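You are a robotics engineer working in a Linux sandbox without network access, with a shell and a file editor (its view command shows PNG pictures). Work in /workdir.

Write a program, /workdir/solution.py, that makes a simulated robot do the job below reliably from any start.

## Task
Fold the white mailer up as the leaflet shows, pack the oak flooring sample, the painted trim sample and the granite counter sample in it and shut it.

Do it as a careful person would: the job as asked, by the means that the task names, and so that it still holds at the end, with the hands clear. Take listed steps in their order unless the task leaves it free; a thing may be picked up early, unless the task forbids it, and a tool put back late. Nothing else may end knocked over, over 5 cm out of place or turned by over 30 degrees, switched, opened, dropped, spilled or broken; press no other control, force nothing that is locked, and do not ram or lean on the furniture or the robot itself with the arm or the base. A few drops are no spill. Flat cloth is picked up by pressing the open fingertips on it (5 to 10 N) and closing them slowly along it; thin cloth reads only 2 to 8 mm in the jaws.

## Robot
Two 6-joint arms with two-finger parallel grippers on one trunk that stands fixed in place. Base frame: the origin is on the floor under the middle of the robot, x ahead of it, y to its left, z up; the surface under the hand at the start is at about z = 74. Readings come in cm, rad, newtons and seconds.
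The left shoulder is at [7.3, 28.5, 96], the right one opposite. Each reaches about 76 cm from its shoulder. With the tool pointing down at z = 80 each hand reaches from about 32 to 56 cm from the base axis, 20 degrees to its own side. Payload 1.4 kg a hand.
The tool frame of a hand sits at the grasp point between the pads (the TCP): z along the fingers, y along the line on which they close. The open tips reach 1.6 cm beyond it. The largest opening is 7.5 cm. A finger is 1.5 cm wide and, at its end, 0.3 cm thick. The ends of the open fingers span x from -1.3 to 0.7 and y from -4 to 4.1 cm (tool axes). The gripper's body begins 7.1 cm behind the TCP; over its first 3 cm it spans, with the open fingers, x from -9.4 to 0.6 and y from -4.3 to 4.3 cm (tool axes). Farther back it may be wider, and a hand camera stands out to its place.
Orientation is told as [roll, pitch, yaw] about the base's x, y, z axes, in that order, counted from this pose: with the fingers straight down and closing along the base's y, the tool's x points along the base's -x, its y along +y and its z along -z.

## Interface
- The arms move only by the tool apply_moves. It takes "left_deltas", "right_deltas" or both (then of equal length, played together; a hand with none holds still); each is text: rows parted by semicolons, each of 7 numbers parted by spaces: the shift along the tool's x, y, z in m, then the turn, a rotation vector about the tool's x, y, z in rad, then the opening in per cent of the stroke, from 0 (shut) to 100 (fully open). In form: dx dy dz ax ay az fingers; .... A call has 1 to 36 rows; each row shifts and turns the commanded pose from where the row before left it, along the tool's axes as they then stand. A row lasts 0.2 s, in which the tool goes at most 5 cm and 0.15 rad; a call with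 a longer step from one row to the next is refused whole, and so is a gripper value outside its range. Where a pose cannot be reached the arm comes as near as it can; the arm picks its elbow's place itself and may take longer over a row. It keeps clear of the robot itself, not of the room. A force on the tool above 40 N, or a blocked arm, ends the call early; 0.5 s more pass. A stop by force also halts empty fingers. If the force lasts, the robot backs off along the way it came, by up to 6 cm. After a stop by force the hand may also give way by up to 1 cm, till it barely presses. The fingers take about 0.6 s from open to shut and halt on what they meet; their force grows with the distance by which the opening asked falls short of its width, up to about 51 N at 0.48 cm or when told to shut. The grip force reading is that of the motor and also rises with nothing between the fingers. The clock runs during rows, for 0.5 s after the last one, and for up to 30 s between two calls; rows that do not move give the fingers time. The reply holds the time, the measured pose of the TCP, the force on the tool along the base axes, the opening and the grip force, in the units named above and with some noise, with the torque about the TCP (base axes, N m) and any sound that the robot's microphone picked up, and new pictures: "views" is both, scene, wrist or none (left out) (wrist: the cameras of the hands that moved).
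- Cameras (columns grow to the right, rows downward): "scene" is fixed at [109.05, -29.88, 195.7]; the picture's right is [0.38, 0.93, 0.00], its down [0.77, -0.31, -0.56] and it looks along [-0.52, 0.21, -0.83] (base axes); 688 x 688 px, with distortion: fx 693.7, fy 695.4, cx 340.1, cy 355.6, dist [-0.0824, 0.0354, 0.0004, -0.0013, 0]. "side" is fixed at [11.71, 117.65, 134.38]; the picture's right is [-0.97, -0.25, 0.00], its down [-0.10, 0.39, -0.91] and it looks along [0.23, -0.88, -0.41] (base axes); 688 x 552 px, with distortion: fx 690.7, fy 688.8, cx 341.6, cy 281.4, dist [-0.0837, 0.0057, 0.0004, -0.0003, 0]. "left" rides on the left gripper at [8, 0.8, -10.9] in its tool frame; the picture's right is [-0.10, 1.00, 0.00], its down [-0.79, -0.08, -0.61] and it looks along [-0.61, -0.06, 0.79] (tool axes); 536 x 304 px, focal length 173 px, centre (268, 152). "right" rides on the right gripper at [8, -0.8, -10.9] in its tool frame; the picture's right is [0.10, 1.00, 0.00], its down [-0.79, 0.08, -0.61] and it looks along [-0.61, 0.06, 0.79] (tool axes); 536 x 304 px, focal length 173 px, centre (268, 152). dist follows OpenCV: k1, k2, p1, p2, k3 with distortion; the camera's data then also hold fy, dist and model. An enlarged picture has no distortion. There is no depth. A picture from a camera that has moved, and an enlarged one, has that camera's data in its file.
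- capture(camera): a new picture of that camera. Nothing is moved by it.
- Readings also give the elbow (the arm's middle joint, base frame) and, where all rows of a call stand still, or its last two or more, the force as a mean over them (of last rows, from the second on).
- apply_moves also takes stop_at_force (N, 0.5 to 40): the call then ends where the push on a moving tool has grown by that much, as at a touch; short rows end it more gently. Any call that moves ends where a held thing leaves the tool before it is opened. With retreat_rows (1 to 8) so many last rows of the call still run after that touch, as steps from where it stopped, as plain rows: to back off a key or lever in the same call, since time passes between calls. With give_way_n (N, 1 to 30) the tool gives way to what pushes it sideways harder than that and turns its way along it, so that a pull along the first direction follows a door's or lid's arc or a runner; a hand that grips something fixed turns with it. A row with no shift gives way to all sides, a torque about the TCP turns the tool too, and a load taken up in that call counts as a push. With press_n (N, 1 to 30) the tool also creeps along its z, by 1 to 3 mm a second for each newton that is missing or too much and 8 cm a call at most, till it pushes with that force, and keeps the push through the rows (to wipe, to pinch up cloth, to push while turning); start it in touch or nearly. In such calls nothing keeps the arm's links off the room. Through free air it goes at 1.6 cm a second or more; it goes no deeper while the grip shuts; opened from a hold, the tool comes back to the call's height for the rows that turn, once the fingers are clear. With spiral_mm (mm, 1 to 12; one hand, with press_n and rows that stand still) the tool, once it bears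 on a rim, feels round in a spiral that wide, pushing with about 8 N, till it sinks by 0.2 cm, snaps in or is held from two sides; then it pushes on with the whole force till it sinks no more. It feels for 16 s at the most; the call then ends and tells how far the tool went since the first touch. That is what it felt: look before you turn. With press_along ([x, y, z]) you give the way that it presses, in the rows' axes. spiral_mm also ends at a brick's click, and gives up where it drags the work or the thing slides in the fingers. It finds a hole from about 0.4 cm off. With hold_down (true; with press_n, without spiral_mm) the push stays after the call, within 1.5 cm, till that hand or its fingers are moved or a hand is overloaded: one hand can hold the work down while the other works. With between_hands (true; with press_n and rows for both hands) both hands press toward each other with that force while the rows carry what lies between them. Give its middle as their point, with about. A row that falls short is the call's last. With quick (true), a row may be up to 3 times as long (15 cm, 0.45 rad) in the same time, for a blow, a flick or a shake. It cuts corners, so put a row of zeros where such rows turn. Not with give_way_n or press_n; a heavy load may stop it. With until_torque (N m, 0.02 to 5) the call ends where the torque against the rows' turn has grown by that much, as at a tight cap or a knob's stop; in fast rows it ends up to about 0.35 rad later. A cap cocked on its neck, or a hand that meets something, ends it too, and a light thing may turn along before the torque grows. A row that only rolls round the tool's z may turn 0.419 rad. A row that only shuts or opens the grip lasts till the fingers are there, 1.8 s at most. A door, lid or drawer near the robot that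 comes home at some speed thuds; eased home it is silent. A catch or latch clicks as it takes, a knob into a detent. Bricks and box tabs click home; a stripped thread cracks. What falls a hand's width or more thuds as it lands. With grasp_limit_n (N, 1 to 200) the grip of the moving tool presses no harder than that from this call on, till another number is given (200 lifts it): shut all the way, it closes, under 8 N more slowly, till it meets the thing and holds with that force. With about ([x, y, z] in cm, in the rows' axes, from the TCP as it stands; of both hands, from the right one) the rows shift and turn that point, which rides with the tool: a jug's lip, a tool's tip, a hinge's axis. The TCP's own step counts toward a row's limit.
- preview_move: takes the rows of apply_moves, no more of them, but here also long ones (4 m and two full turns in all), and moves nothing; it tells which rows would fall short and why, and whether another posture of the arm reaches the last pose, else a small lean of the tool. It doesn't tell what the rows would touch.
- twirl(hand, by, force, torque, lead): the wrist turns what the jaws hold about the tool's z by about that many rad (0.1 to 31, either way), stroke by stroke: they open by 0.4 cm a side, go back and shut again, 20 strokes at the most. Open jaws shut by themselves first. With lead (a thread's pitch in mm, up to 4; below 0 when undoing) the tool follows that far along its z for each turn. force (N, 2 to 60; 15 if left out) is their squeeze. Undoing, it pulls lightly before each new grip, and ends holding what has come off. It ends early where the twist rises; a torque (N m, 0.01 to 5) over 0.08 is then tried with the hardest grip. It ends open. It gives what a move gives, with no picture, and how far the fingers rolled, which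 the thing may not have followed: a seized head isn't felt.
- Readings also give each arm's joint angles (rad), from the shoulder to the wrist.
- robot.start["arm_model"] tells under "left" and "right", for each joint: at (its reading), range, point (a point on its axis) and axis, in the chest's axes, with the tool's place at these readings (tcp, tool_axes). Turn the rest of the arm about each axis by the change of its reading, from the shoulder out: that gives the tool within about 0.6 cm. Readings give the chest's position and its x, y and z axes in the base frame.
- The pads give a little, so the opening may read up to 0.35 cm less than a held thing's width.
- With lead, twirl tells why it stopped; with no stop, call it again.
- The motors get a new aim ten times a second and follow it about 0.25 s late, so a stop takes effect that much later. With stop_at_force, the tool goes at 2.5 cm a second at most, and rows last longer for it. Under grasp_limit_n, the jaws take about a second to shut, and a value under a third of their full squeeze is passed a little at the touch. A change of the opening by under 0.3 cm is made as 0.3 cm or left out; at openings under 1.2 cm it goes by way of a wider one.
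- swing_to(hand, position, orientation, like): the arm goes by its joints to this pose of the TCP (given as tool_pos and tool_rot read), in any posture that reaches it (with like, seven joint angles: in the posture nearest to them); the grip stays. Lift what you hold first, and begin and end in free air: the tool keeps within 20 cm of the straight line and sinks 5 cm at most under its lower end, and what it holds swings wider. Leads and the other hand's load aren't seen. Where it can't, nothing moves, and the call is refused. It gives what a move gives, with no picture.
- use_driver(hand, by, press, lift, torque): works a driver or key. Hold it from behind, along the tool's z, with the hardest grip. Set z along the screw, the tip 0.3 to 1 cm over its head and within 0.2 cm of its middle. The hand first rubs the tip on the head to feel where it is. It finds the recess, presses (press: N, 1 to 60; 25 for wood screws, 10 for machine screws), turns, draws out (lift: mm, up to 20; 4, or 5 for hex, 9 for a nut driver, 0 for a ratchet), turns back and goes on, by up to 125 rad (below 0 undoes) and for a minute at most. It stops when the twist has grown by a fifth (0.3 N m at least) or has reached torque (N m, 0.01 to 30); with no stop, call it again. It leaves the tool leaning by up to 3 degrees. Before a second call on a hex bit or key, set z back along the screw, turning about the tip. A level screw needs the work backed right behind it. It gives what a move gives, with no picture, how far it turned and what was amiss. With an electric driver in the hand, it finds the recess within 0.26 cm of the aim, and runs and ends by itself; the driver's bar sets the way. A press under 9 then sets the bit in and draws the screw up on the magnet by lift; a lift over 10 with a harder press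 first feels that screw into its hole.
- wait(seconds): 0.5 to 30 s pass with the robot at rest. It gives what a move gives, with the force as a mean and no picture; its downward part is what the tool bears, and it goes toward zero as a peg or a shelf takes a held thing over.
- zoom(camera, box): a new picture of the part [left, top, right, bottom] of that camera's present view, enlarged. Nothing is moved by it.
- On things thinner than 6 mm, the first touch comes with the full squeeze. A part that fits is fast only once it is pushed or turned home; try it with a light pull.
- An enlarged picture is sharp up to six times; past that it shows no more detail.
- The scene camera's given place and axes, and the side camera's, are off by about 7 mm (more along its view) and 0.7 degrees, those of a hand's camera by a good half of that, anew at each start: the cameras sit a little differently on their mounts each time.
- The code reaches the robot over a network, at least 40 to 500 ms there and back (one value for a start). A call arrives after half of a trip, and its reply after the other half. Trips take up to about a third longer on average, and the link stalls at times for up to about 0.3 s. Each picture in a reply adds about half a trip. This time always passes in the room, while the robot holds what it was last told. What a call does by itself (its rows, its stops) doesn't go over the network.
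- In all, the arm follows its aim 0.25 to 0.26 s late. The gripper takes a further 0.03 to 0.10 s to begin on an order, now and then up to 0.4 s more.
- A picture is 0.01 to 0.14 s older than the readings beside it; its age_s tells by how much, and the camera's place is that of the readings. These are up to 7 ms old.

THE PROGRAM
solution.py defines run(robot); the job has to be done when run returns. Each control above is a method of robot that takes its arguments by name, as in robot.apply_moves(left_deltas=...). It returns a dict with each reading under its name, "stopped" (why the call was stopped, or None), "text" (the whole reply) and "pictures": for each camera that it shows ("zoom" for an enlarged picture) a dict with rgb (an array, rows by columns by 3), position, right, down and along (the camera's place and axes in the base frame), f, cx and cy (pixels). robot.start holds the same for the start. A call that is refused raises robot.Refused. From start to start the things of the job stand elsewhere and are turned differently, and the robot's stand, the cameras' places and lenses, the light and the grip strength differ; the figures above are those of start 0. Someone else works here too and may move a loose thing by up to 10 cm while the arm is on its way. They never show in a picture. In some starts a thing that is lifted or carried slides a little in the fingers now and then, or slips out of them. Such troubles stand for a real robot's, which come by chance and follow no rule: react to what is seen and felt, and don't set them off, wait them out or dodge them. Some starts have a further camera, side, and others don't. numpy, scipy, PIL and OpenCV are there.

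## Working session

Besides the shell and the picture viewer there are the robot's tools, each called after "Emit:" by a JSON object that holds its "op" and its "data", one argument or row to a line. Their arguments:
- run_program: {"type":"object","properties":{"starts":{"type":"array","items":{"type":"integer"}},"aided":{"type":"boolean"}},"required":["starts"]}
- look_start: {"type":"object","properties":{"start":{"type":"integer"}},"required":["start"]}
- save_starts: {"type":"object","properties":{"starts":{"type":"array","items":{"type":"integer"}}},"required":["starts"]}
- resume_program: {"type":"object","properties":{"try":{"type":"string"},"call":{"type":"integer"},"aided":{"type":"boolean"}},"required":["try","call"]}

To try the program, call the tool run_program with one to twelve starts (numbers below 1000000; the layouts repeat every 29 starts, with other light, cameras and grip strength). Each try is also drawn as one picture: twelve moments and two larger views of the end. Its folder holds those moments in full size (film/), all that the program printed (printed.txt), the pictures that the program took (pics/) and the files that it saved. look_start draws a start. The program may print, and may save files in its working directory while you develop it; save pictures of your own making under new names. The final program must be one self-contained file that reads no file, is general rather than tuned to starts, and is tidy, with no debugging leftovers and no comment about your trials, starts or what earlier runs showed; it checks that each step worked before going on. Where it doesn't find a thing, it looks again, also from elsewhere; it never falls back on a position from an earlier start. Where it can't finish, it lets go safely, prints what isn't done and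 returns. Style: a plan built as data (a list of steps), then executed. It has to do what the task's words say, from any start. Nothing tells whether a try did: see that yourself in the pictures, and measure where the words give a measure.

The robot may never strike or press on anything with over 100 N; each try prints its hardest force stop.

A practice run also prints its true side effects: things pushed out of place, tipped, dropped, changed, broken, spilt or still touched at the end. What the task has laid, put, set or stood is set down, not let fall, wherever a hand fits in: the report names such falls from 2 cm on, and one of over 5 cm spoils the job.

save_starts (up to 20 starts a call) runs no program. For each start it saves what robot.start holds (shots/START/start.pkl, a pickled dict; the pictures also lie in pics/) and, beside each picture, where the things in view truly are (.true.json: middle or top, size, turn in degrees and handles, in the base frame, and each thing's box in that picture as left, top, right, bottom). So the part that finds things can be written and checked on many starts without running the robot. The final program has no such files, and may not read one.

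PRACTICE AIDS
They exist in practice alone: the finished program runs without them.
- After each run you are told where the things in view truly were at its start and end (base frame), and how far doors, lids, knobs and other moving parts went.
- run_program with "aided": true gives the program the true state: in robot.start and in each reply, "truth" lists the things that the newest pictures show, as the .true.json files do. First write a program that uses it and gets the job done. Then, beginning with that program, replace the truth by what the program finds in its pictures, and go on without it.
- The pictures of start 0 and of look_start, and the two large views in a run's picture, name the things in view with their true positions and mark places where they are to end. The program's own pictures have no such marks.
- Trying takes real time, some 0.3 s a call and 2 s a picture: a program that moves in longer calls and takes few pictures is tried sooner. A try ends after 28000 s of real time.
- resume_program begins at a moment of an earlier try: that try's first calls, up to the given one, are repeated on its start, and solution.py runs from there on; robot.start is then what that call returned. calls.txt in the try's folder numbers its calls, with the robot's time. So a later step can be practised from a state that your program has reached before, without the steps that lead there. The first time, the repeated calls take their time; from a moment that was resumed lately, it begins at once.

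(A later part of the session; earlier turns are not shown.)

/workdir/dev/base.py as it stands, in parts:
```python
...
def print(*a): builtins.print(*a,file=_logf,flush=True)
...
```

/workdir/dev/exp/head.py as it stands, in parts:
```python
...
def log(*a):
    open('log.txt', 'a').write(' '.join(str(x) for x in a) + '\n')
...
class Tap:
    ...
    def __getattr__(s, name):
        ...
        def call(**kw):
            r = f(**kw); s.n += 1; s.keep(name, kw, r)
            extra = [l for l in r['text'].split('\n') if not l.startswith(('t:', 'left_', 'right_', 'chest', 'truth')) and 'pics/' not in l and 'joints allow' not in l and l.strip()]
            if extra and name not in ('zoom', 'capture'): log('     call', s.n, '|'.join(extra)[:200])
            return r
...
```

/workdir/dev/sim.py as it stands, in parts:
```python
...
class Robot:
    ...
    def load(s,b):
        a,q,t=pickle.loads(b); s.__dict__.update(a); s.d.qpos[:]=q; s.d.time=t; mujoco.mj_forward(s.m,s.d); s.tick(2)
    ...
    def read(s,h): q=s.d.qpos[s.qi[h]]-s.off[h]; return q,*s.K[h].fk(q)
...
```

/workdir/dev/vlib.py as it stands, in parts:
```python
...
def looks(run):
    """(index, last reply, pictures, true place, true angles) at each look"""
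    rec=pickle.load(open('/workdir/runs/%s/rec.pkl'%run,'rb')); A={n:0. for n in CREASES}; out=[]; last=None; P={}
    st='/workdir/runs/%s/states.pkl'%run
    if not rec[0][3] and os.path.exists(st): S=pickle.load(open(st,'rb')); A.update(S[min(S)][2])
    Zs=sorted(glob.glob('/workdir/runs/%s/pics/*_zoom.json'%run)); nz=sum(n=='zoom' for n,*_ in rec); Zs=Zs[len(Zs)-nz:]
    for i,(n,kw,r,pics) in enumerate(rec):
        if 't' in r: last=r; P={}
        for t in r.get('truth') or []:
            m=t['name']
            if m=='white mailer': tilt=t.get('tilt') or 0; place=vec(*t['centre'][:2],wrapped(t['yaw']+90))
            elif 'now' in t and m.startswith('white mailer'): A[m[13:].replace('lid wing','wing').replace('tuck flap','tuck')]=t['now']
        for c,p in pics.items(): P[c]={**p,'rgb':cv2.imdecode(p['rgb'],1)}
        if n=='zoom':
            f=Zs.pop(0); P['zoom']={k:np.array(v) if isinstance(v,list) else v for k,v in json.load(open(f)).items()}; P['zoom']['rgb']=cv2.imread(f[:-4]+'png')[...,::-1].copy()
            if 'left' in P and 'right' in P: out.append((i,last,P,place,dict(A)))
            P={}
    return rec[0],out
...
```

Emit:
{"op": "run_program", "data": {
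  "starts": [25,14,0,11,3,10],
  "aided": true
}}

```text
start 25: the program ran to its end; ended at 449 s after 320 calls; force stops 0; side effects: none; picture: runs/038_start25/film.png
truly, at the start (base frame, cm): white mailer middle [39.4, 3.9, 74.1], turned -99.0 degrees; oak flooring sample middle [41.2, 39.4, 74.8], turned 143.0 degrees; white mailer inside top [39.8, 3.9, 74.3], turned -99.0 degrees; painted trim sample middle [52.7, -32.2, 74.8], turned 8.0 degrees; granite counter sample middle [55.7, -18.2, 74.8], turned 105.0 degrees; white mailer left front ear middle [32.4, 16.5, 74.1], turned to -0.0 degrees (shut 90.0, open 0.0); white mailer front wall middle [30.6, 5.2, 74.1], turned to 0.0 degrees (shut 90.0, open 0.0); white mailer left outer wall middle [41.3, 16.7, 74.1], turned to -0.0 degrees (shut 90.0, open 0.0); white mailer left wall top middle [41.9, 20.5, 74.1], turned to 0.0 degrees (shut 90.0, open 0.0); white mailer left inner wall middle [42.5, 24.3, 74.1], turned to 0.0 degrees (shut 90.0, open 0.0); white mailer right front ear middle [29.0, -6.0, 74.1], turned to -0.0 degrees (shut 90.0, open 0.0); white mailer left back ear middle [49.8, 13.9, 74.1], turned to 0.0 degrees (shut 90.0, open 0.0); white mailer back wall middle [48.3, 2.6, 74.1], turned to -0.0 degrees (shut 90.0, open 0.0); white mailer right outer wall middle [37.5, -8.8, 74.1], turned to -0.0 degrees (shut 90.0, open 0.0); white mailer right wall top middle [36.9, -12.7, 74.1], turned to 0.0 degrees (shut 90.0, open 0.0); white mailer right back ear middle [46.4, -8.7, 74.1], turned to 0.0 degrees (shut 90.0, open 0.0)
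truly, at the end (base frame, cm): white mailer middle [38.1, -0.2, 74.1], turned -94.0 degrees; oak flooring sample middle [38.2, 0.4, 75.1], turned 85.0 degrees; white mailer inside top [38.5, -0.3, 74.3], turned -94.0 degrees; painted trim sample middle [37.1, -0.1, 76.7], turned 82.0 degrees; granite counter sample middle [37.2, -0.9, 78.3], turned -94.0 degrees; white mailer right wall top middle [37.4, -9.2, 81.3], turned to 89.2 degrees (shut 90.0, open 0.0); white mailer left wall top middle [38.8, 8.8, 81.2], turned to 90.4 degrees (shut 90.0, open 0.0); white mailer right outer wall middle [37.4, -9.6, 77.7], turned to 89.6 degrees (shut 90.0, open 0.0); white mailer right front ear middle [34.4, -9.0, 77.6], turned to 89.5 degrees (shut 90.0, open 0.0); white mailer left front ear middle [35.7, 9.0, 77.6], turned to 89.5 degrees (shut 90.0, open 0.0); white mailer right inner wall middle [37.5, -8.9, 77.8], turned to 90.2 degrees (shut 90.0, open 0.0); white mailer left outer wall middle [38.8, 9.1, 77.7], turned to 89.6 degrees (shut 90.0, open 0.0); white mailer right back ear middle [40.4, -9.4, 77.5], turned to 89.5 degrees (shut 90.0, open 0.0); white mailer right lid wing middle [37.7, -7.8, 78.5], turned to 103.2 degrees (shut 90.0, open 0.0); white mailer left inner wall middle [38.7, 8.4, 77.8], turned to 89.0 degrees (shut 90.0, open 0.0); white mailer left lid wing middle [38.9, 7.5, 78.4], turned to 98.7 degrees (shut 90.0, open 0.0)
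truly, parts that move: white mailer left front ear turns from 90 (shut) to 0 (open) degrees: -0 at the start, -71 to 90 on the way, 89.5 at the end; white mailer front wall turns from 90 (shut) to 0 (open) degrees: 0 at the start, 0 to 159.1 on the way, 89.3 at the end; white mailer left outer wall turns from 90 (shut) to 0 (open) degrees: -0 at the start, -0 to 90.3 on the way, 89.6 at the end; white mailer left wall top turns from 90 (shut) to 0 (open) degrees: 0 at the start, 0 to 98.6 on the way, 90.4 at the end; white mailer left inner wall turns from 90 (shut) to 0 (open) degrees: 0 at the start, 0 to 101.9 on the way, 89 at the end; white mailer right front ear turns from 90 (shut) to 0 (open) degrees: -0 at the start, -71 to 90.6 on the way, 89.5 at the end; white mailer left back ear turns from 90 (shut) to 0 (open) degrees: 0 at the start, 0 to 91.9 on the way, 89.5 at the end; white mailer back wall turns from 90 (shut) to 0 (open) degrees: -0 at the start, -0.2 to 91.1 on the way, 91.1 at the end
The mailer is folded, packed and shut.

start 14: the program ran to its end; ended at 520 s after 350 calls; force stops 0; side effects: none; picture: runs/038_start14/film.png
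truly, at the start (base frame, cm): white mailer middle [41.3, 10.7, 74.1], turned -101.0 degrees; oak flooring sample middle [39.4, 47.0, 74.8], turned 150.0 degrees; white mailer inside top [41.7, 10.6, 74.3], turned -101.0 degrees; painted trim sample middle [64.0, -12.5, 74.8], turned -4.0 degrees; granite counter sample middle [44.6, -21.1, 74.8], turned 40.0 degrees; white mailer front wall middle [32.5, 12.4, 74.1], turned to -0.0 degrees (shut 90.0, open 0.0); white mailer left front ear middle [34.8, 23.5, 74.1], turned to -0.0 degrees (shut 90.0, open 0.0); white mailer right front ear middle [30.5, 1.2, 74.1], turned to -0.0 degrees (shut 90.0, open 0.0); white mailer left outer wall middle [43.7, 23.3, 74.1], turned to -0.0 degrees (shut 90.0, open 0.0); white mailer left wall top middle [44.4, 27.2, 74.1], turned to 0.0 degrees (shut 90.0, open 0.0); white mailer right outer wall middle [38.8, -2.0, 74.1], turned to -0.0 degrees (shut 90.0, open 0.0); white mailer back wall middle [50.1, 9.0, 74.1], turned to -0.0 degrees (shut 90.0, open 0.0); white mailer left inner wall middle [45.2, 30.9, 74.1], turned to 0.0 degrees (shut 90.0, open 0.0); white mailer left back ear middle [52.1, 20.2, 74.1], turned to 0.0 degrees (shut 90.0, open 0.0); white mailer right wall top middle [38.1, -5.8, 74.1], turned to 0.0 degrees (shut 90.0, open 0.0); white mailer right back ear middle [47.8, -2.2, 74.1], turned to 0.0 degrees (shut 90.0, open 0.0)
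truly, at the end (base frame, cm): white mailer middle [38.0, 1.0, 74.1], turned -91.0 degrees; oak flooring sample middle [38.3, 1.3, 75.1], turned 87.0 degrees; white mailer inside top [38.4, 1.0, 74.3], turned -91.0 degrees; painted trim sample middle [37.4, 1.4, 76.7], turned 81.0 degrees; granite counter sample middle [37.9, 3.2, 78.3], turned 76.0 degrees; white mailer right wall top middle [37.8, -8.0, 81.3], turned to 88.9 degrees (shut 90.0, open 0.0); white mailer left wall top middle [38.2, 10.1, 81.2], turned to 91.1 degrees (shut 90.0, open 0.0); white mailer right front ear middle [34.8, -7.9, 77.6], turned to 89.5 degrees (shut 90.0, open 0.0); white mailer right outer wall middle [37.8, -8.3, 77.7], turned to 89.6 degrees (shut 90.0, open 0.0); white mailer right inner wall middle [37.8, -7.6, 77.8], turned to 90.5 degrees (shut 90.0, open 0.0); white mailer left front ear middle [35.2, 10.1, 77.6], turned to 89.5 degrees (shut 90.0, open 0.0); white mailer left outer wall middle [38.3, 10.4, 77.7], turned to 89.6 degrees (shut 90.0, open 0.0); white mailer right lid wing middle [38.0, -6.6, 78.5], turned to 103.2 degrees (shut 90.0, open 0.0); white mailer right back ear middle [40.8, -8.0, 77.5], turned to 89.5 degrees (shut 90.0, open 0.0); white mailer left inner wall middle [38.2, 9.7, 77.7], turned to 88.4 degrees (shut 90.0, open 0.0); white mailer left lid wing middle [38.4, 8.8, 78.4], turned to 98.7 degrees (shut 90.0, open 0.0)
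truly, parts that move: white mailer front wall turns from 90 (shut) to 0 (open) degrees: -0 at the start, -0 to 159.2 on the way, 89.3 at the end; white mailer left front ear turns from 90 (shut) to 0 (open) degrees: -0 at the start, -71.2 to 90 on the way, 89.5 at the end; white mailer right front ear turns from 90 (shut) to 0 (open) degrees: -0 at the start, -71.2 to 90 on the way, 89.5 at the end; white mailer left outer wall turns from 90 (shut) to 0 (open) degrees: -0 at the start, -0 to 90.3 on the way, 89.6 at the end; white mailer left wall top turns from 90 (shut) to 0 (open) degrees: 0 at the start, 0 to 98.3 on the way, 91.1 at the end; white mailer right outer wall turns from 90 (shut) to 0 (open) degrees: -0 at the start, -1.6 to 90.3 on the way, 89.6 at the end; white mailer back wall turns from 90 (shut) to 0 (open) degrees: -0 at the start, -0 to 91.1 on the way, 91.1 at the end; white mailer left inner wall turns from 90 (shut) to 0 (open) degrees: 0 at the start, 0 to 100.1 on the way, 88.4 at the end
The mailer is folded, packed and shut.

start 0: the program ran to its end; ended at 548 s after 343 calls; force stops 0; side effects: granite counter sample was let fall 2 cm into its place; picture: runs/038_start0/film.png
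truly, at the start (base frame, cm): white mailer middle [31.9, -15.1, 74.1], turned -69.0 degrees; oak flooring sample middle [43.6, 31.4, 74.8], turned 80.0 degrees; white mailer inside top [32.3, -15.0, 74.3], turned -69.0 degrees; painted trim sample middle [50.5, -41.6, 74.8], turned 10.0 degrees; granite counter sample middle [28.6, -39.9, 74.8], turned 11.0 degrees; white mailer left wall top middle [25.8, 0.5, 74.1], turned to 0.0 degrees (shut 90.0, open 0.0); white mailer left outer wall middle [27.2, -3.1, 74.1], turned to -0.0 degrees (shut 90.0, open 0.0); white mailer left inner wall middle [24.4, 4.1, 74.1], turned to 0.0 degrees (shut 90.0, open 0.0); white mailer left front ear middle [19.6, -7.7, 74.1], turned to -0.0 degrees (shut 90.0, open 0.0); white mailer left back ear middle [36.0, -1.3, 74.1], turned to 0.0 degrees (shut 90.0, open 0.0); white mailer right front ear middle [27.9, -28.9, 74.1], turned to -0.0 degrees (shut 90.0, open 0.0); white mailer front wall middle [23.6, -18.3, 74.1], turned to -0.0 degrees (shut 90.0, open 0.0); white mailer back wall middle [40.3, -11.8, 74.1], turned to -0.0 degrees (shut 90.0, open 0.0); white mailer left lid wing middle [44.5, 1.4, 74.1], turned to 0.0 degrees (shut 90.0, open 0.0); white mailer right outer wall middle [36.6, -27.1, 74.1], turned to -0.0 degrees (shut 90.0, open 0.0); white mailer right wall top middle [38.0, -30.7, 74.1], turned to 0.0 degrees (shut 90.0, open 0.0)
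truly, at the end (base frame, cm): white mailer middle [37.9, -3.9, 74.1], turned -91.0 degrees; oak flooring sample middle [38.6, -4.1, 75.1], turned -90.0 degrees; white mailer inside top [38.3, -3.9, 74.3], turned -91.0 degrees; painted trim sample middle [39.2, -5.2, 76.7], turned 85.0 degrees; granite counter sample middle [40.1, -6.2, 78.3], turned 88.0 degrees; white mailer right lid wing middle [42.2, -14.7, 86.4], turned to 17.1 degrees (shut 90.0, open 0.0); white mailer tuck flap middle [43.0, -4.0, 94.9], turned to 1.2 degrees (shut 90.0, open 0.0); white mailer lid middle [43.2, -4.0, 86.5], turned to 0.5 degrees (shut 90.0, open 0.0); white mailer left lid wing middle [43.3, 6.8, 86.4], turned to 1.1 degrees (shut 90.0, open 0.0); white mailer right wall top middle [37.7, -12.9, 81.2], turned to 90.4 degrees (shut 90.0, open 0.0); white mailer right back ear middle [40.7, -13.0, 77.5], turned to 89.5 degrees (shut 90.0, open 0.0); white mailer right outer wall middle [37.7, -13.3, 77.7], turned to 89.6 degrees (shut 90.0, open 0.0); white mailer right inner wall middle [37.7, -12.5, 77.8], turned to 89.0 degrees (shut 90.0, open 0.0); white mailer back wall middle [43.2, -4.0, 77.7], turned to 90.3 degrees (shut 90.0, open 0.0); white mailer right front ear middle [34.7, -12.9, 77.6], turned to 89.5 degrees (shut 90.0, open 0.0); white mailer left wall top middle [38.0, 5.1, 81.3], turned to 90.2 degrees (shut 90.0, open 0.0)
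truly, parts that move: white mailer left wall top turns from 90 (shut) to 0 (open) degrees: 0 at the start, 0 to 99.2 on the way, 90.2 at the end; white mailer left outer wall turns from 90 (shut) to 0 (open) degrees: -0 at the start, -0 to 90.4 on the way, 89.6 at the end; white mailer left inner wall turns from 90 (shut) to 0 (open) degrees: 0 at the start, -0.4 to 103.8 on the way, 89.2 at the end; white mailer left front ear turns from 90 (shut) to 0 (open) degrees: -0 at the start, -70.6 to 90.8 on the way, 89.5 at the end; white mailer left back ear turns from 90 (shut) to 0 (open) degrees: 0 at the start, 0 to 91 on the way, 89.5 at the end; white mailer right front ear turns from 90 (shut) to 0 (open) degrees: -0 at the start, -70.6 to 90 on the way, 89.5 at the end; white mailer front wall turns from 90 (shut) to 0 (open) degrees: -0 at the start, -0 to 159 on the way, 89.5 at the end; white mailer back wall turns from 90 (shut) to 0 (open) degrees: -0 at the start, -0.6 to 90.5 on the way, 90.3 at the end
Could not fold the tuck: the wing is not in the jaws. Not done: fold the tuck; fold the wings; shut the lid.

start 11: the program ran to its end; ended at 563 s after 400 calls; force stops 1, the hardest at 40 N; side effects: none; picture: runs/038_start11/film.png
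truly, at the start (base frame, cm): white mailer middle [42.4, -3.4, 74.1], turned -101.0 degrees; oak flooring sample middle [57.6, 37.0, 74.8], turned -24.0 degrees; white mailer inside top [42.8, -3.5, 74.3], turned -101.0 degrees; painted trim sample middle [72.6, -24.2, 74.8], turned 117.0 degrees; granite counter sample middle [46.4, -35.6, 74.8], turned -72.0 degrees; white mailer left front ear middle [36.0, 9.4, 74.1], turned to -0.0 degrees (shut 90.0, open 0.0); white mailer front wall middle [33.6, -1.7, 74.1], turned to -0.0 degrees (shut 90.0, open 0.0); white mailer left outer wall middle [44.9, 9.2, 74.1], turned to -0.0 degrees (shut 90.0, open 0.0); white mailer left wall top middle [45.6, 13.0, 74.1], turned to 0.0 degrees (shut 90.0, open 0.0); white mailer left inner wall middle [46.4, 16.8, 74.1], turned to 0.0 degrees (shut 90.0, open 0.0); white mailer left back ear middle [53.2, 6.0, 74.1], turned to 0.0 degrees (shut 90.0, open 0.0); white mailer right front ear middle [31.5, -12.9, 74.1], turned to -0.0 degrees (shut 90.0, open 0.0); white mailer back wall middle [51.2, -5.2, 74.1], turned to -0.0 degrees (shut 90.0, open 0.0); white mailer right inner wall middle [38.4, -23.7, 74.1], turned to 0.0 degrees (shut 90.0, open 0.0); white mailer right outer wall middle [39.9, -16.1, 74.1], turned to -0.0 degrees (shut 90.0, open 0.0); white mailer left lid wing middle [61.9, 3.7, 74.1], turned to 0.0 degrees (shut 90.0, open 0.0)
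truly, at the end (base frame, cm): white mailer middle [37.7, 1.3, 74.1], turned -88.0 degrees; oak flooring sample middle [37.7, 1.0, 75.1], turned -87.0 degrees; white mailer inside top [38.1, 1.3, 74.3], turned -88.0 degrees; painted trim sample middle [36.8, 0.7, 76.7], turned -88.0 degrees; granite counter sample middle [37.8, 3.6, 78.3], turned 94.0 degrees; white mailer right wall top middle [38.0, -7.7, 81.3], turned to 85.1 degrees (shut 90.0, open 0.0); white mailer left wall top middle [37.5, 10.3, 81.2], turned to 91.3 degrees (shut 90.0, open 0.0); white mailer right front ear middle [34.9, -7.8, 77.6], turned to 89.5 degrees (shut 90.0, open 0.0); white mailer right outer wall middle [38.0, -8.1, 77.7], turned to 89.6 degrees (shut 90.0, open 0.0); white mailer right inner wall middle [37.9, -7.3, 77.8], turned to 94.3 degrees (shut 90.0, open 0.0); white mailer left front ear middle [34.4, 10.2, 77.6], turned to 89.5 degrees (shut 90.0, open 0.0); white mailer left outer wall middle [37.4, 10.6, 77.7], turned to 89.6 degrees (shut 90.0, open 0.0); white mailer right lid wing middle [38.1, -6.3, 78.5], turned to 103.2 degrees (shut 90.0, open 0.0); white mailer right back ear middle [40.9, -7.6, 77.5], turned to 89.5 degrees (shut 90.0, open 0.0); white mailer left inner wall middle [37.5, 9.9, 77.7], turned to 88.2 degrees (shut 90.0, open 0.0); white mailer left lid wing middle [37.7, 9.1, 78.4], turned to 99.0 degrees (shut 90.0, open 0.0)
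truly, parts that move: white mailer left front ear turns from 90 (shut) to 0 (open) degrees: -0 at the start, -72.1 to 90 on the way, 89.5 at the end; white mailer front wall turns from 90 (shut) to 0 (open) degrees: -0 at the start, -0 to 159.4 on the way, 89.3 at the end; white mailer left outer wall turns from 90 (shut) to 0 (open) degrees: -0 at the start, -0 to 90.3 on the way, 89.6 at the end; white mailer left wall top turns from 90 (shut) to 0 (open) degrees: 0 at the start, 0 to 99 on the way, 91.3 at the end; white mailer left inner wall turns from 90 (shut) to 0 (open) degrees: 0 at the start, 0 to 109.9 on the way, 88.2 at the end; white mailer left back ear turns from 90 (shut) to 0 (open) degrees: 0 at the start, 0 to 91.8 on the way, 89.5 at the end; white mailer right front ear turns from 90 (shut) to 0 (open) degrees: -0 at the start, -72.1 to 92.6 on the way, 89.5 at the end; white mailer back wall turns from 90 (shut) to 0 (open) degrees: -0 at the start, -0.1 to 91.1 on the way, 91.1 at the end
The mailer is folded, packed and shut.

start 3: the program ran to its end; ended at 587 s after 368 calls; force stops 0; side effects: none; picture: runs/038_start3/film.png
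truly, at the start (base frame, cm): white mailer middle [29.7, 3.5, 74.1], turned -92.0 degrees; oak flooring sample middle [41.1, 31.3, 74.8], turned -123.0 degrees; white mailer inside top [30.1, 3.4, 74.3], turned -92.0 degrees; painted trim sample middle [37.7, -40.0, 74.8], turned -87.0 degrees; granite counter sample middle [48.5, -20.7, 74.8], turned 174.0 degrees; white mailer right inner wall middle [28.8, -17.1, 74.1], turned to 0.0 degrees (shut 90.0, open 0.0); white mailer right wall top middle [29.0, -13.3, 74.1], turned to 0.0 degrees (shut 90.0, open 0.0); white mailer right back ear middle [38.0, -8.3, 74.1], turned to 0.0 degrees (shut 90.0, open 0.0); white mailer right outer wall middle [29.2, -9.4, 74.1], turned to -0.0 degrees (shut 90.0, open 0.0); white mailer left outer wall middle [30.2, 16.4, 74.1], turned to -0.0 degrees (shut 90.0, open 0.0); white mailer left back ear middle [39.0, 14.5, 74.1], turned to 0.0 degrees (shut 90.0, open 0.0); white mailer left wall top middle [30.4, 20.2, 74.1], turned to 0.0 degrees (shut 90.0, open 0.0); white mailer right lid wing middle [46.9, -8.1, 74.1], turned to 0.0 degrees (shut 90.0, open 0.0); white mailer left front ear middle [21.4, 15.2, 74.1], turned to -0.0 degrees (shut 90.0, open 0.0); white mailer back wall middle [38.6, 3.1, 74.1], turned to -0.0 degrees (shut 90.0, open 0.0); white mailer left inner wall middle [30.5, 24.1, 74.1], turned to 0.0 degrees (shut 90.0, open 0.0)
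truly, at the end (base frame, cm): white mailer middle [39.3, 0.3, 74.1], turned -88.0 degrees; oak flooring sample middle [39.7, 0.2, 75.1], turned 91.0 degrees; white mailer inside top [39.7, 0.3, 74.3], turned -88.0 degrees; painted trim sample middle [39.2, 0.5, 76.7], turned 90.0 degrees; granite counter sample middle [40.5, 2.3, 78.3], turned -89.0 degrees; white mailer right wall top middle [39.5, -8.8, 81.3], turned to 90.1 degrees (shut 90.0, open 0.0); white mailer left wall top middle [39.0, 9.3, 81.2], turned to 90.6 degrees (shut 90.0, open 0.0); white mailer left front ear middle [36.0, 9.2, 77.6], turned to 89.5 degrees (shut 90.0, open 0.0); white mailer right front ear middle [36.5, -8.8, 77.6], turned to 89.5 degrees (shut 90.0, open 0.0); white mailer left outer wall middle [39.0, 9.6, 77.7], turned to 89.6 degrees (shut 90.0, open 0.0); white mailer right outer wall middle [39.5, -9.1, 77.7], turned to 89.6 degrees (shut 90.0, open 0.0); white mailer left inner wall middle [39.0, 8.9, 77.8], turned to 88.8 degrees (shut 90.0, open 0.0); white mailer right inner wall middle [39.5, -8.4, 77.8], turned to 89.3 degrees (shut 90.0, open 0.0); white mailer left lid wing middle [39.2, 8.0, 78.4], turned to 99.5 degrees (shut 90.0, open 0.0); white mailer right lid wing middle [39.7, -7.3, 78.5], turned to 103.2 degrees (shut 90.0, open 0.0); white mailer left back ear middle [41.9, 9.4, 77.5], turned to 89.5 degrees (shut 90.0, open 0.0)
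truly, parts that move: white mailer right inner wall turns from 90 (shut) to 0 (open) degrees: 0 at the start, 0 to 126.2 on the way, 89.3 at the end; white mailer right wall top turns from 90 (shut) to 0 (open) degrees: 0 at the start, 0 to 91.7 on the way, 90.1 at the end; white mailer right back ear turns from 90 (shut) to 0 (open) degrees: 0 at the start, 0 to 91.5 on the way, 89.5 at the end; white mailer right outer wall turns from 90 (shut) to 0 (open) degrees: -0 at the start, -5.2 to 90.3 on the way, 89.6 at the end; white mailer left outer wall turns from 90 (shut) to 0 (open) degrees: -0 at the start, -0 to 90.3 on the way, 89.6 at the end; white mailer left back ear turns from 90 (shut) to 0 (open) degrees: 0 at the start, 0 to 90.8 on the way, 89.5 at the end; white mailer left wall top turns from 90 (shut) to 0 (open) degrees: 0 at the start, 0 to 99.1 on the way, 90.6 at the end; white mailer right lid wing turns from 90 (shut) to 0 (open) degrees: 0 at the start, -1.2 to 172 on the way, 103.2 at the end
The mailer is folded, packed and shut.

start 10: the program ran to its end; ended at 529 s after 336 calls; force stops 0; side effects: none; picture: runs/038_start10/film.png
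truly, at the start (base frame, cm): white mailer middle [38.4, -13.7, 74.1], turned -88.0 degrees; oak flooring sample middle [52.5, 15.6, 74.8], turned -79.0 degrees; white mailer inside top [38.8, -13.7, 74.3], turned -88.0 degrees; painted trim sample middle [54.6, -34.8, 74.8], turned -42.0 degrees; granite counter sample middle [47.5, -46.1, 74.8], turned 2.0 degrees; white mailer left front ear middle [29.3, -2.6, 74.1], turned to -0.0 degrees (shut 90.0, open 0.0); white mailer right inner wall middle [39.0, -34.3, 74.1], turned to 0.0 degrees (shut 90.0, open 0.0); white mailer right wall top middle [38.9, -30.5, 74.1], turned to 0.0 degrees (shut 90.0, open 0.0); white mailer right front ear middle [30.0, -25.3, 74.1], turned to -0.0 degrees (shut 90.0, open 0.0); white mailer left wall top middle [37.9, 3.1, 74.1], turned to 0.0 degrees (shut 90.0, open 0.0); white mailer right outer wall middle [38.8, -26.6, 74.1], turned to -0.0 degrees (shut 90.0, open 0.0); white mailer left outer wall middle [38.0, -0.8, 74.1], turned to -0.0 degrees (shut 90.0, open 0.0); white mailer left inner wall middle [37.8, 6.9, 74.1], turned to 0.0 degrees (shut 90.0, open 0.0); white mailer front wall middle [29.5, -14.0, 74.1], turned to 0.0 degrees (shut 90.0, open 0.0); white mailer right back ear middle [47.6, -24.8, 74.1], turned to 0.0 degrees (shut 90.0, open 0.0); white mailer left back ear middle [46.9, -2.0, 74.1], turned to 0.0 degrees (shut 90.0, open 0.0)
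truly, at the end (base frame, cm): white mailer middle [38.1, 1.1, 74.1], turned -92.0 degrees; oak flooring sample middle [38.4, 2.5, 75.1], turned 88.0 degrees; white mailer inside top [38.5, 1.1, 74.3], turned -92.0 degrees; painted trim sample middle [37.4, 0.9, 76.7], turned 83.0 degrees; granite counter sample middle [38.1, 2.9, 78.3], turned 77.0 degrees; white mailer right wall top middle [37.7, -7.9, 81.3], turned to 89.0 degrees (shut 90.0, open 0.0); white mailer left wall top middle [38.4, 10.1, 81.2], turned to 91.5 degrees (shut 90.0, open 0.0); white mailer right outer wall middle [37.7, -8.2, 77.7], turned to 89.6 degrees (shut 90.0, open 0.0); white mailer right front ear middle [34.7, -7.8, 77.6], turned to 89.5 degrees (shut 90.0, open 0.0); white mailer left front ear middle [35.4, 10.2, 77.6], turned to 89.5 degrees (shut 90.0, open 0.0); white mailer right inner wall middle [37.8, -7.5, 77.8], turned to 90.4 degrees (shut 90.0, open 0.0); white mailer left outer wall middle [38.5, 10.5, 77.7], turned to 89.6 degrees (shut 90.0, open 0.0); white mailer right back ear middle [40.7, -8.0, 77.5], turned to 89.5 degrees (shut 90.0, open 0.0); white mailer right lid wing middle [38.0, -6.5, 78.5], turned to 103.2 degrees (shut 90.0, open 0.0); white mailer left inner wall middle [38.4, 9.7, 77.7], turned to 87.9 degrees (shut 90.0, open 0.0); white mailer left lid wing middle [38.6, 8.9, 78.4], turned to 99.2 degrees (shut 90.0, open 0.0)
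truly, parts that move: white mailer left front ear turns from 90 (shut) to 0 (open) degrees: -0 at the start, -69.7 to 90 on the way, 89.5 at the end; white mailer right inner wall turns from 90 (shut) to 0 (open) degrees: 0 at the start, 0 to 123.7 on the way, 90.4 at the end; white mailer right wall top turns from 90 (shut) to 0 (open) degrees: 0 at the start, 0 to 90.3 on the way, 89 at the end; white mailer right front ear turns from 90 (shut) to 0 (open) degrees: -0 at the start, -69.7 to 92.1 on the way, 89.5 at the end; white mailer left wall top turns from 90 (shut) to 0 (open) degrees: 0 at the start, 0 to 98.3 on the way, 91.5 at the end; white mailer right outer wall turns from 90 (shut) to 0 (open) degrees: -0 at the start, -1.4 to 90.4 on the way, 89.6 at the end; white mailer left outer wall turns from 90 (shut) to 0 (open) degrees: -0 at the start, -0 to 90.3 on the way, 89.6 at the end; white mailer left inner wall turns from 90 (shut) to 0 (open) degrees: 0 at the start, 0 to 99.8 on the way, 87.9 at the end
The mailer is folded, packed and shut.
```

```bash
cd /workdir; cp -r dev/src bak/src_039; for s in 25 14 0 11 3 10; do echo "--- $s"; grep -E "TROUBLE|     call|LOST|NONE|tilt|cpu" runs/038_start$s/log.txt | cut -c1-230; done
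```

```text
--- 25
     call 182 heard: click, click
     call 206 heard: click, click
     call 231 the left forearm leant on something, up to 11 N
     call 245 the right forearm leant on something, up to 8 N
     call 259 the right forearm leant on something, up to 11 N
     call 260 the right forearm leant on something, up to 10 N
     call 306 stopped in row 5 (left hand): the held thing left the tool; the commanded pose is now the measured one
--- 14
     call 193 heard: click, click
     call 236 heard: click, click
     call 261 the left forearm leant on something, up to 12 N
     call 275 the right forearm leant on something, up to 12 N
     call 289 the right forearm leant on something, up to 11 N
     call 290 the right forearm leant on something, up to 7 N
     call 332 stopped in row 6 (left hand): the held thing left the tool; the commanded pose is now the measured one
--- 0
  TROUBLE the inner wall stays down @ lift_inner_wall call 54 | l tip [ 0.3 15.1 15. ] gap 5.52 F [ 0.2 -0.7 -4.2] | r tip [4.1 6.4 0.5] gap 0.00 F [ 1.8 -1.3 23.5]
     call 187 stopped in row 1 (left hand): the held thing left the tool; the commanded pose is now the measured one
     call 198 heard: click, click
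     call 225 heard: click, click
     call 250 the left forearm leant on something, up to 7 N
     call 264 the right forearm leant on something, up to 6 N
  TROUBLE the wing is not in the jaws @ fold_tuck>pinch_wing>note_hold call 289 | l tip [ 5.3  7.2 11.5] gap 0.24 F [2.6 1.2 5.3] | r tip [ 6.7  5.  13.3] gap 0.00 F [-5.5  1.8  0. ]
  TROUBLE the wing is not in the jaws @ fold_tuck>pinch_wing>note_hold call 306 | l tip [ 5.3  7.2 11.2] gap 0.24 F [0.1 1.4 5.8] | r tip [ 6.6  5.2 12.6] gap 0.00 F [ 1.3 -0.8  0.4]
  TROUBLE the wing is not in the jaws @ fold_tuck>pinch_wing>note_hold call 323 | l tip [ 5.3  7.5 11. ] gap 0.24 F [1.5 1.6 5. ] | r tip [ 6.5  4.9 12.4] gap 0.00 F [ 1.2 -1.8  0.4]
  TROUBLE the wing is not in the jaws @ fold_tuck>pinch_wing>note_hold call 340 | l tip [ 5.3  7.4 11. ] gap 0.24 F [0.2 2.1 5.8] | r tip [ 7.2  4.9 12.6] gap 0.00 F [ 0.3 -1.  -0.3]
--- 11
     find paint NONE d [-18.7  -6.8  -1. ]
     find paint NONE d [-18.7  -6.8  -1.6]
     find paint NONE d [-18.7  -6.8  -1.6]
     call 64 stops so far: 1, the hardest at 40 N|stopped in row 14 (right hand): the force on the tool passed its limit at 40 N (the readings are from after the stop); the commanded pose is now the measured one
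  TROUBLE stopped in row 14 (right hand): the force on the tool passed its limit at 40 N (the readings are from after the stop); the commanded pose is now the measured one @ make_room>shift>drag>move>move call 64 | l tip [-15.7  1
     call 65 stops so far: 1, the hardest at 40 N
     call 69 stops so far: 1, the hardest at 40 N
     call 73 stops so far: 1, the hardest at 40 N
     call 77 stops so far: 1, the hardest at 40 N
     call 81 stops so far: 1, the hardest at 40 N
     call 85 stops so far: 1, the hardest at 40 N
     call 89 stops so far: 1, the hardest at 40 N
     call 93 stops so far: 1, the hardest at 40 N
     call 97 stops so far: 1, the hardest at 40 N
     call 101 stops so far: 1, the hardest at 40 N
     call 102 stops so far: 1, the hardest at 40 N
     call 103 stops so far: 1, the hardest at 40 N
     call 107 stops so far: 1, the hardest at 40 N
     call 111 stops so far: 1, the hardest at 40 N
     call 115 stops so far: 1, the hardest at 40 N
     call 119 stops so far: 1, the hardest at 40 N
     call 120 stops so far: 1, the hardest at 40 N
     call 124 stops so far: 1, the hardest at 40 N
     call 128 stops so far: 1, the hardest at 40 N
     call 129 stops so far: 1, the hardest at 40 N
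     call 130 stops so far: 1, the hardest at 40 N
     call 134 stops so far: 1, the hardest at 40 N
     call 138 stops so far: 1, the hardest at 40 N
     call 142 stops so far: 1, the hardest at 40 N
     call 146 stops so far: 1, the hardest at 40 N
     call 147 stops so far: 1, the hardest at 40 N
     call 151 stops so far: 1, the hardest at 40 N
     call 155 stops so far: 1, the hardest at 40 N
     call 156 stops so far: 1, the hardest at 40 N
     call 157 stops so far: 1, the hardest at 40 N
     call 158 stops so far: 1, the hardest at 40 N
     call 162 stops so far: 1, the hardest at 40 N
     call 166 stops so far: 1, the hardest at 40 N
     call 167 stops so far: 1, the hardest at 40 N
     call 168 stops so far: 1, the hardest at 40 N
     call 169 stops so far: 1, the hardest at 40 N
     call 170 stops so far: 1, the hardest at 40 N
     call 171 stops so far: 1, the hardest at 40 N
     call 172 stops so far: 1, the hardest at 40 N
     call 173 stops so far: 1, the hardest at 40 N
     call 174 stops so far: 1, the hardest at 40 N
     call 178 stops so far: 1, the hardest at 40 N
     call 179 stops so far: 1, the hardest at 40 N
     call 183 stops so far: 1, the hardest at 40 N
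     call 187 stops so far: 1, the hardest at 40 N
     call 191 stops so far: 1, the hardest at 40 N
     call 192 stops so far: 1, the hardest at 40 N
     call 193 stops so far: 1, the hardest at 40 N
     call 197 stops so far: 1, the hardest at 40 N
     call 201 stops so far: 1, the hardest at 40 N
     call 205 stops so far: 1, the hardest at 40 N
     call 206 stops so far: 1, the hardest at 40 N
     call 210 stops so far: 1, the hardest at 40 N
     call 211 stops so far: 1, the hardest at 40 N
     call 215 stops so far: 1, the hardest at 40 N
     call 216 stops so far: 1, the hardest at 40 N
     call 220 stops so far: 1, the hardest at 40 N
     call 221 stops so far: 1, the hardest at 40 N
     call 222 stops so far: 1, the hardest at 40 N
     call 226 stops so far: 1, the hardest at 40 N
     call 230 stops so far: 1, the hardest at 40 N
     call 234 stops so far: 1, the hardest at 40 N
     call 238 stops so far: 1, the hardest at 40 N
     call 242 stops so far: 1, the hardest at 40 N
     call 243 stops so far: 1, the hardest at 40 N
     call 244 stops so far: 1, the hardest at 40 N
     call 245 stops so far: 1, the hardest at 40 N
     call 246 stops so far: 1, the hardest at 40 N
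     call 247 stops so far: 1, the hardest at 40 N
     call 248 stops so far: 1, the hardest at 40 N
     call 249 stops so far: 1, the hardest at 40 N
     call 250 heard: click, click|stops so far: 1, the hardest at 40 N
     call 251 stops so far: 1, the hardest at 40 N
     call 255 stops so far: 1, the hardest at 40 N
     call 256 stops so far: 1, the hardest at 40 N
     call 260 stops so far: 1, the hardest at 40 N
     call 264 stops so far: 1, the hardest at 40 N
     call 268 stops so far: 1, the hardest at 40 N
     call 272 stops so far: 1, the hardest at 40 N
     call 273 stops so far: 1, the hardest at 40 N
     call 274 stops so far: 1, the hardest at 40 N
     call 275 stops so far: 1, the hardest at 40 N
     call 276 stops so far: 1, the hardest at 40 N
     call 277 heard: click, click|stops so far: 1, the hardest at 40 N
     call 278 stops so far: 1, the hardest at 40 N
     call 282 stops so far: 1, the hardest at 40 N
     call 286 stops so far: 1, the hardest at 40 N
     call 287 stops so far: 1, the hardest at 40 N
     call 291 stops so far: 1, the hardest at 40 N
     call 292 stops so far: 1, the hardest at 40 N
     call 296 stops so far: 1, the hardest at 40 N
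     call 297 stops so far: 1, the hardest at 40 N
     call 301 stops so far: 1, the hardest at 40 N
     call 302 the left forearm leant on something, up to 10 N|stops so far: 1, the hardest at 40 N
     call 303 stops so far: 1, the hardest at 40 N
     call 304 stops so far: 1, the hardest at 40 N
     call 305 stops so far: 1, the hardest at 40 N
     call 306 stops so far: 1, the hardest at 40 N
     call 310 stops so far: 1, the hardest at 40 N
     call 311 stops so far: 1, the hardest at 40 N
     call 315 stops so far: 1, the hardest at 40 N
     call 316 the right forearm leant on something, up to 7 N|stops so far: 1, the hardest at 40 N
     call 317 stops so far: 1, the hardest at 40 N
     call 318 stops so far: 1, the hardest at 40 N
     call 319 stops so far: 1, the hardest at 40 N
     call 320 stops so far: 1, the hardest at 40 N
     call 324 stops so far: 1, the hardest at 40 N
     call 325 stops so far: 1, the hardest at 40 N
     call 329 stops so far: 1, the hardest at 40 N
     call 330 the right forearm leant on something, up to 7 N|stops so far: 1, the hardest at 40 N
     call 331 the right forearm leant on something, up to 7 N|stops so far: 1, the hardest at 40 N
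     call 332 stops so far: 1, the hardest at 40 N
     call 333 stops so far: 1, the hardest at 40 N
     call 337 stops so far: 1, the hardest at 40 N
     call 341 stops so far: 1, the hardest at 40 N
     call 342 stops so far: 1, the hardest at 40 N
     call 343 stops so far: 1, the hardest at 40 N
     call 347 stops so far: 1, the hardest at 40 N
     call 351 stops so far: 1, the hardest at 40 N
     call 352 stops so far: 1, the hardest at 40 N
     call 353 stops so far: 1, the hardest at 40 N
     call 354 stops so far: 1, the hardest at 40 N
     call 355 stops so far: 1, the hardest at 40 N
     call 356 stops so far: 1, the hardest at 40 N
     call 357 stops so far: 1, the hardest at 40 N
     call 358 stops so far: 1, the hardest at 40 N
     call 362 stops so far: 1, the hardest at 40 N
  TROUBLE the wing is not in the jaws @ fold_wings>pinch_wing>note_hold call 362 | l tip [ 5.3  5.  11.8] gap 0.00 F [ 3.5  0.1 -1.1] | r tip [ 4.7  5.5 11.6] gap 0.59 F [ 1.  -2.5  1.7]
     call 363 stops so far: 1, the hardest at 40 N
     call 367 stops so far: 1, the hardest at 40 N
     call 371 stops so far: 1, the hardest at 40 N
     call 372 stops so far: 1, the hardest at 40 N
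     call 373 stops so far: 1, the hardest at 40 N
     call 377 stops so far: 1, the hardest at 40 N
     call 381 stops so far: 1, the hardest at 40 N
     call 382 stops so far: 1, the hardest at 40 N
     call 386 stops so far: 1, the hardest at 40 N|stopped in row 5 (left hand): the held thing left the tool; the commanded pose is now the measured one
     call 387 stops so far: 1, the hardest at 40 N
     call 391 stops so far: 1, the hardest at 40 N
     call 395 stops so far: 1, the hardest at 40 N
     call 396 stops so far: 1, the hardest at 40 N
     call 397 stops so far: 1, the hardest at 40 N
--- 3
  TROUBLE the inner wall stays down @ lift_inner_wall call 81 | l tip [ 0.3 15.7 15.3] gap 5.46 F [-1.1 -0.4 -2.1] | r tip [4.2 6.2 0.5] gap 0.00 F [ 1.4 -0.2 21.3]
     call 232 heard: click, click
     call 256 heard: click, click
     call 277 the left forearm leant on something, up to 13 N
     call 292 the right forearm leant on something, up to 13 N
     call 306 the right forearm leant on something, up to 8 N
     call 307 the right forearm leant on something, up to 7 N
     call 349 stopped in row 6 (left hand): the held thing left the tool; the commanded pose is now the measured one
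     call 354 stopped in row 5 (left hand): the held thing left the tool; the commanded pose is now the measured one
--- 10
     call 181 heard: click, click
     call 209 heard: click, click
     call 231 the left forearm leant on something, up to 6 N
  L47 c238 t367 find_sample<approach q0.53 LOST [37.1 -0.8  1.4] d [-0.4 -0.8 -0.6]
     call 245 the right forearm leant on something, up to 5 N
  L50 c257 t406 pack q0.52 LOST [37.3 -1.6  3. ] d [ 0.  -1.5  1. ]
  TROUBLE the mailer is not to be seen @ pack>look call 257 | l tip [-3.3 25.5 12.9] gap 7.33 F [-0.1  0.3 -0.3] | r tip [-1.8 20.   2.8] gap 4.96 F [-1.8 -0.4 -1.4]
     call 275 the right forearm leant on something, up to 9 N
     call 276 the right forearm leant on something, up to 8 N
     call 322 stopped in row 5 (left hand): the held thing left the tool; the commanded pose is now the measured one
```

View /workdir/runs/038_start14/film.png

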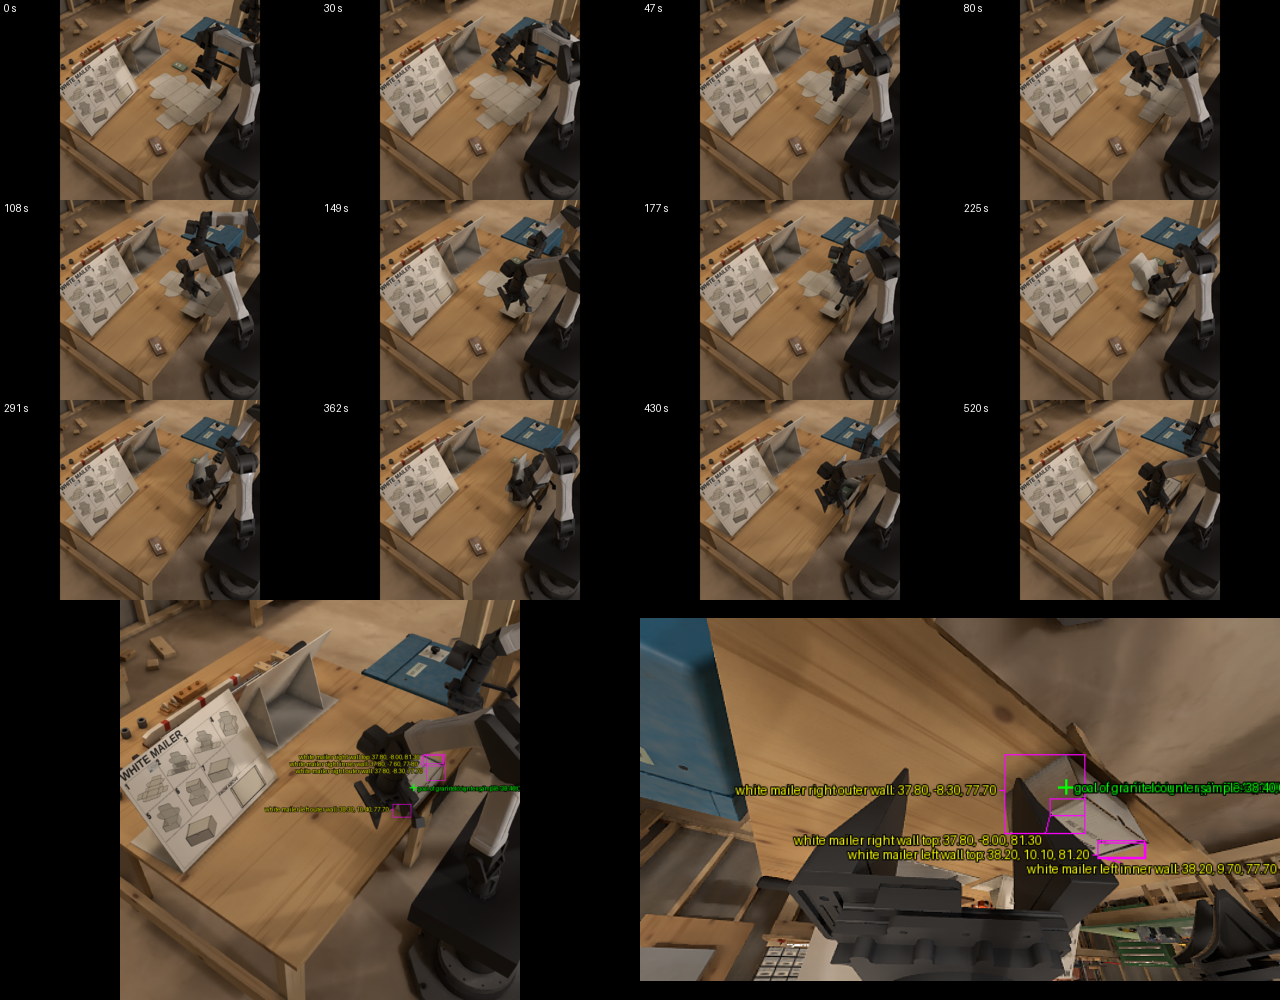

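```bash
cd /workdir/dev; sed -i "s/if not l.startswith(('t:', 'left_', 'right_', 'chest', 'truth'))/if not l.startswith(('t:', 'left_', 'right_', 'chest', 'truth', 'stops so far'))/" exp/head.py
cat > e.py <<'E'
"""end state of runs: e.py RUNPREFIX"""
import sys,glob,pickle,re
for d in sorted(glob.glob('/workdir/runs/%s*'%sys.argv[1])):
    try: rec,looks=pickle.load(open(d+'/rec.pkl','rb'))
    except Exception as e: print(d,e); continue
    T={}
    for n,(name,kw,r) in enumerate(rec):
        for t in r.get('truth') or []: T[t['name'].replace('white mailer ','')]=(n,t)
    print(d[14:],len(rec),{k:(n,t.get('now')) for k,(n,t) in T.items() if k in('lid','tuck flap','back wall','front wall','left lid wing','right lid wing')})
    print('    ',[l[:150] for l in open(d+'/log.txt').read().split('\n')[-3:-2]])
E
python3 e.py 038; sed -n '/pack the granite/,$p' ../runs/038_start0/log.txt | cut -c1-200 | head -40; ls ../runs/038_start0 ../runs/038_start0/film | head -50; ls ../runs/038_start0/pics | tail -5
```

```text
038_start0 344 {'front wall': (342, 89.5), 'back wall': (343, 90.3), 'left lid wing': (343, 1.1), 'right lid wing': (343, 17.1), 'lid': (343, 0.5), 'tuck flap': (343, 1.2)}
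     ['== let go call 340 t540']
038_start10 337 {'front wall': (332, 89.3), 'right lid wing': (336, 103.2), 'back wall': (331, 91.1), 'lid': (332, 91.5), 'left lid wing': (336, 99.2), 'tuck flap': (332, 88.1)}
     ['  L64 c336 t528 reach<shut_lid q0.79 [37.5  0.6 -2.8] d [-0.6 -0.5 -0.8] lid=85 tuck=89 row=91(90)']
038_start11 401 {'front wall': (396, 89.3), 'back wall': (395, 91.1), 'left lid wing': (400, 99.0), 'right lid wing': (400, 103.2), 'tuck flap': (396, 88.2), 'lid': (396, 91.4)}
     ['  L79 c400 t562 reach<shut_lid q0.72 [38.2  0.2  0.5] d [ 0.5 -1.1 -1.5] bw=93 lid=85 tuck=89']
038_start14 351 {'front wall': (346, 89.3), 'back wall': (345, 91.1), 'left lid wing': (350, 98.7), 'right lid wing': (350, 103.2), 'tuck flap': (346, 88.4), 'lid': (346, 91.2)}
     ['  L64 c350 t520 reach<shut_lid q0.81 [37.6  0.1 -2.1] d [-0.4 -0.9 -1.1] lid=85 tuck=90']
038_start25 321 {'front wall': (316, 89.3), 'back wall': (315, 91.1), 'right lid wing': (320, 103.2), 'lid': (316, 91.4), 'tuck flap': (316, 88.2), 'left lid wing': (320, 98.7)}
     ['  L62 c320 t448 reach<shut_lid q0.76 [38.3 -0.3 -3.9] d [ 0.2 -0.1  0.1] lid=85 tuck=89']
038_start3 369 {'right lid wing': (368, 103.2), 'back wall': (363, 91.1), 'left lid wing': (368, 99.5), 'lid': (364, 91.5), 'front wall': (364, 89.3), 'tuck flap': (364, 88.2)}
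     ['  L68 c368 t586 reach<shut_lid q0.80 [38.8 -0.1  1. ] d [-0.5 -0.4 -1. ] lid=87 tuck=87']
== pack the granite counter sample call 266 t437
  L51 c271 t442 find_sample<approach q0.82 [41.  -4.8  1.2] d [ 1.1 -0.4 -0.8]
     find grani [ 29.8 -44.8   0. ] d [ 0.8 -0.  -1. ]
  L52 c276 t453 pack q0.86 [41.  -4.8  1.1] d [ 1.1 -0.4 -0.9]
== fold the tuck call 280 t464
  L53 c284 t468 reach<hold_lid q0.87 [41.9 -5.   4.9] d [ 1.2 -0.4 -1.1] rwt=80(90)
  L54 c288 t473 hold_lid<fold_tuck q0.87 [41.5 -5.2  6.4] d [ 1.2 -0.4 -0.6] lwt=81(90)
  TROUBLE the wing is not in the jaws @ fold_tuck>pinch_wing>note_hold call 289 | l tip [ 5.3  7.2 11.5] gap 0.24 F [2.6 1.2 5.3] | r tip [ 6.7  5.  13.3] gap 0.00 F [-5.5  1.8  0. ]
  L55 c293 t481 back_off q0.74 [41.  -4.9  3.6] d [ 1.2 -0.3 -1.4] rw=-1(15)
== fold the tuck attempt 1 call 293 t481
  L56 c297 t486 place_box<fold_tuck q0.82 [40.9 -4.9  3.6] d [ 1.1 -0.3 -1.4]
  L57 c301 t489 reach<hold_lid q0.81 [40.9 -4.9  3.7] d [ 1.1 -0.3 -1.3]
  L58 c305 t494 hold_lid<fold_tuck q0.84 [40.8 -5.   4.7] d [ 1.1 -0.3 -0.3] rw=10(15)
  TROUBLE the wing is not in the jaws @ fold_tuck>pinch_wing>note_hold call 306 | l tip [ 5.3  7.2 11.2] gap 0.24 F [0.1 1.4 5.8] | r tip [ 6.6  5.2 12.6] gap 0.00 F [ 1.3 -0.8  0.4]
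  L59 c310 t502 back_off q0.79 [40.3 -4.6  2. ] d [ 1.2 -0.3 -1. ] rwt=74(90)
== fold the tuck attempt 2 call 310 t502
  L60 c314 t506 place_box<fold_tuck q0.87 [40.3 -4.6  1.7] d [ 1.2 -0.2 -1.3]
  L61 c318 t509 reach<hold_lid q0.82 [40.3 -4.7  2.4] d [ 1.2 -0.3 -0.6] lwt=74(90)
  L62 c322 t514 hold_lid<fold_tuck q0.84 [40.1 -4.9  3.5] d [ 1.2 -0.4 -0.5]
  TROUBLE the wing is not in the jaws @ fold_tuck>pinch_wing>note_hold call 323 | l tip [ 5.3  7.5 11. ] gap 0.24 F [1.5 1.6 5. ] | r tip [ 6.5  4.9 12.4] gap 0.00 F [ 1.2 -1.8  0.4]
  L63 c327 t522 back_off q0.87 [39.5 -4.5 -0.2] d [ 1.2 -0.4 -1.2] rw=16(17)
== fold the tuck attempt 3 call 327 t522
  L64 c331 t526 place_box<fold_tuck q0.91 [39.6 -4.4  0. ] d [ 1.2 -0.2 -1. ]
  L65 c335 t529 reach<hold_lid q0.84 [39.6 -4.4  0.3] d [ 1.2 -0.2 -0.7]
  L66 c339 t534 hold_lid<fold_tuck q0.79 [39.4 -4.5  0.9] d [ 1.1 -0.3 -1.1]
  TROUBLE the wing is not in the jaws @ fold_tuck>pinch_wing>note_hold call 340 | l tip [ 5.3  7.4 11. ] gap 0.24 F [0.2 2.1 5.8] | r tip [ 7.2  4.9 12.6] gap 0.00 F [ 0.3 -1.  -0.3]
== let go call 340 t540
END t548 calls 343
../runs/038_start0:
calls.txt
film
film.png
log.txt
pics
printed.txt
rec.pkl
solution.py
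states.pkl

../runs/038_start0/film:
00_0s.png
01_24s.png
02_46s.png
03_79s.png
04_107s.png
05_144s.png
06_182s.png
07_234s.png
08_296s.png
09_368s.png
10_462s.png
11_548s.png
379_left.png
380_right.json
380_right.png
381_zoom.json
381_zoom.png
```

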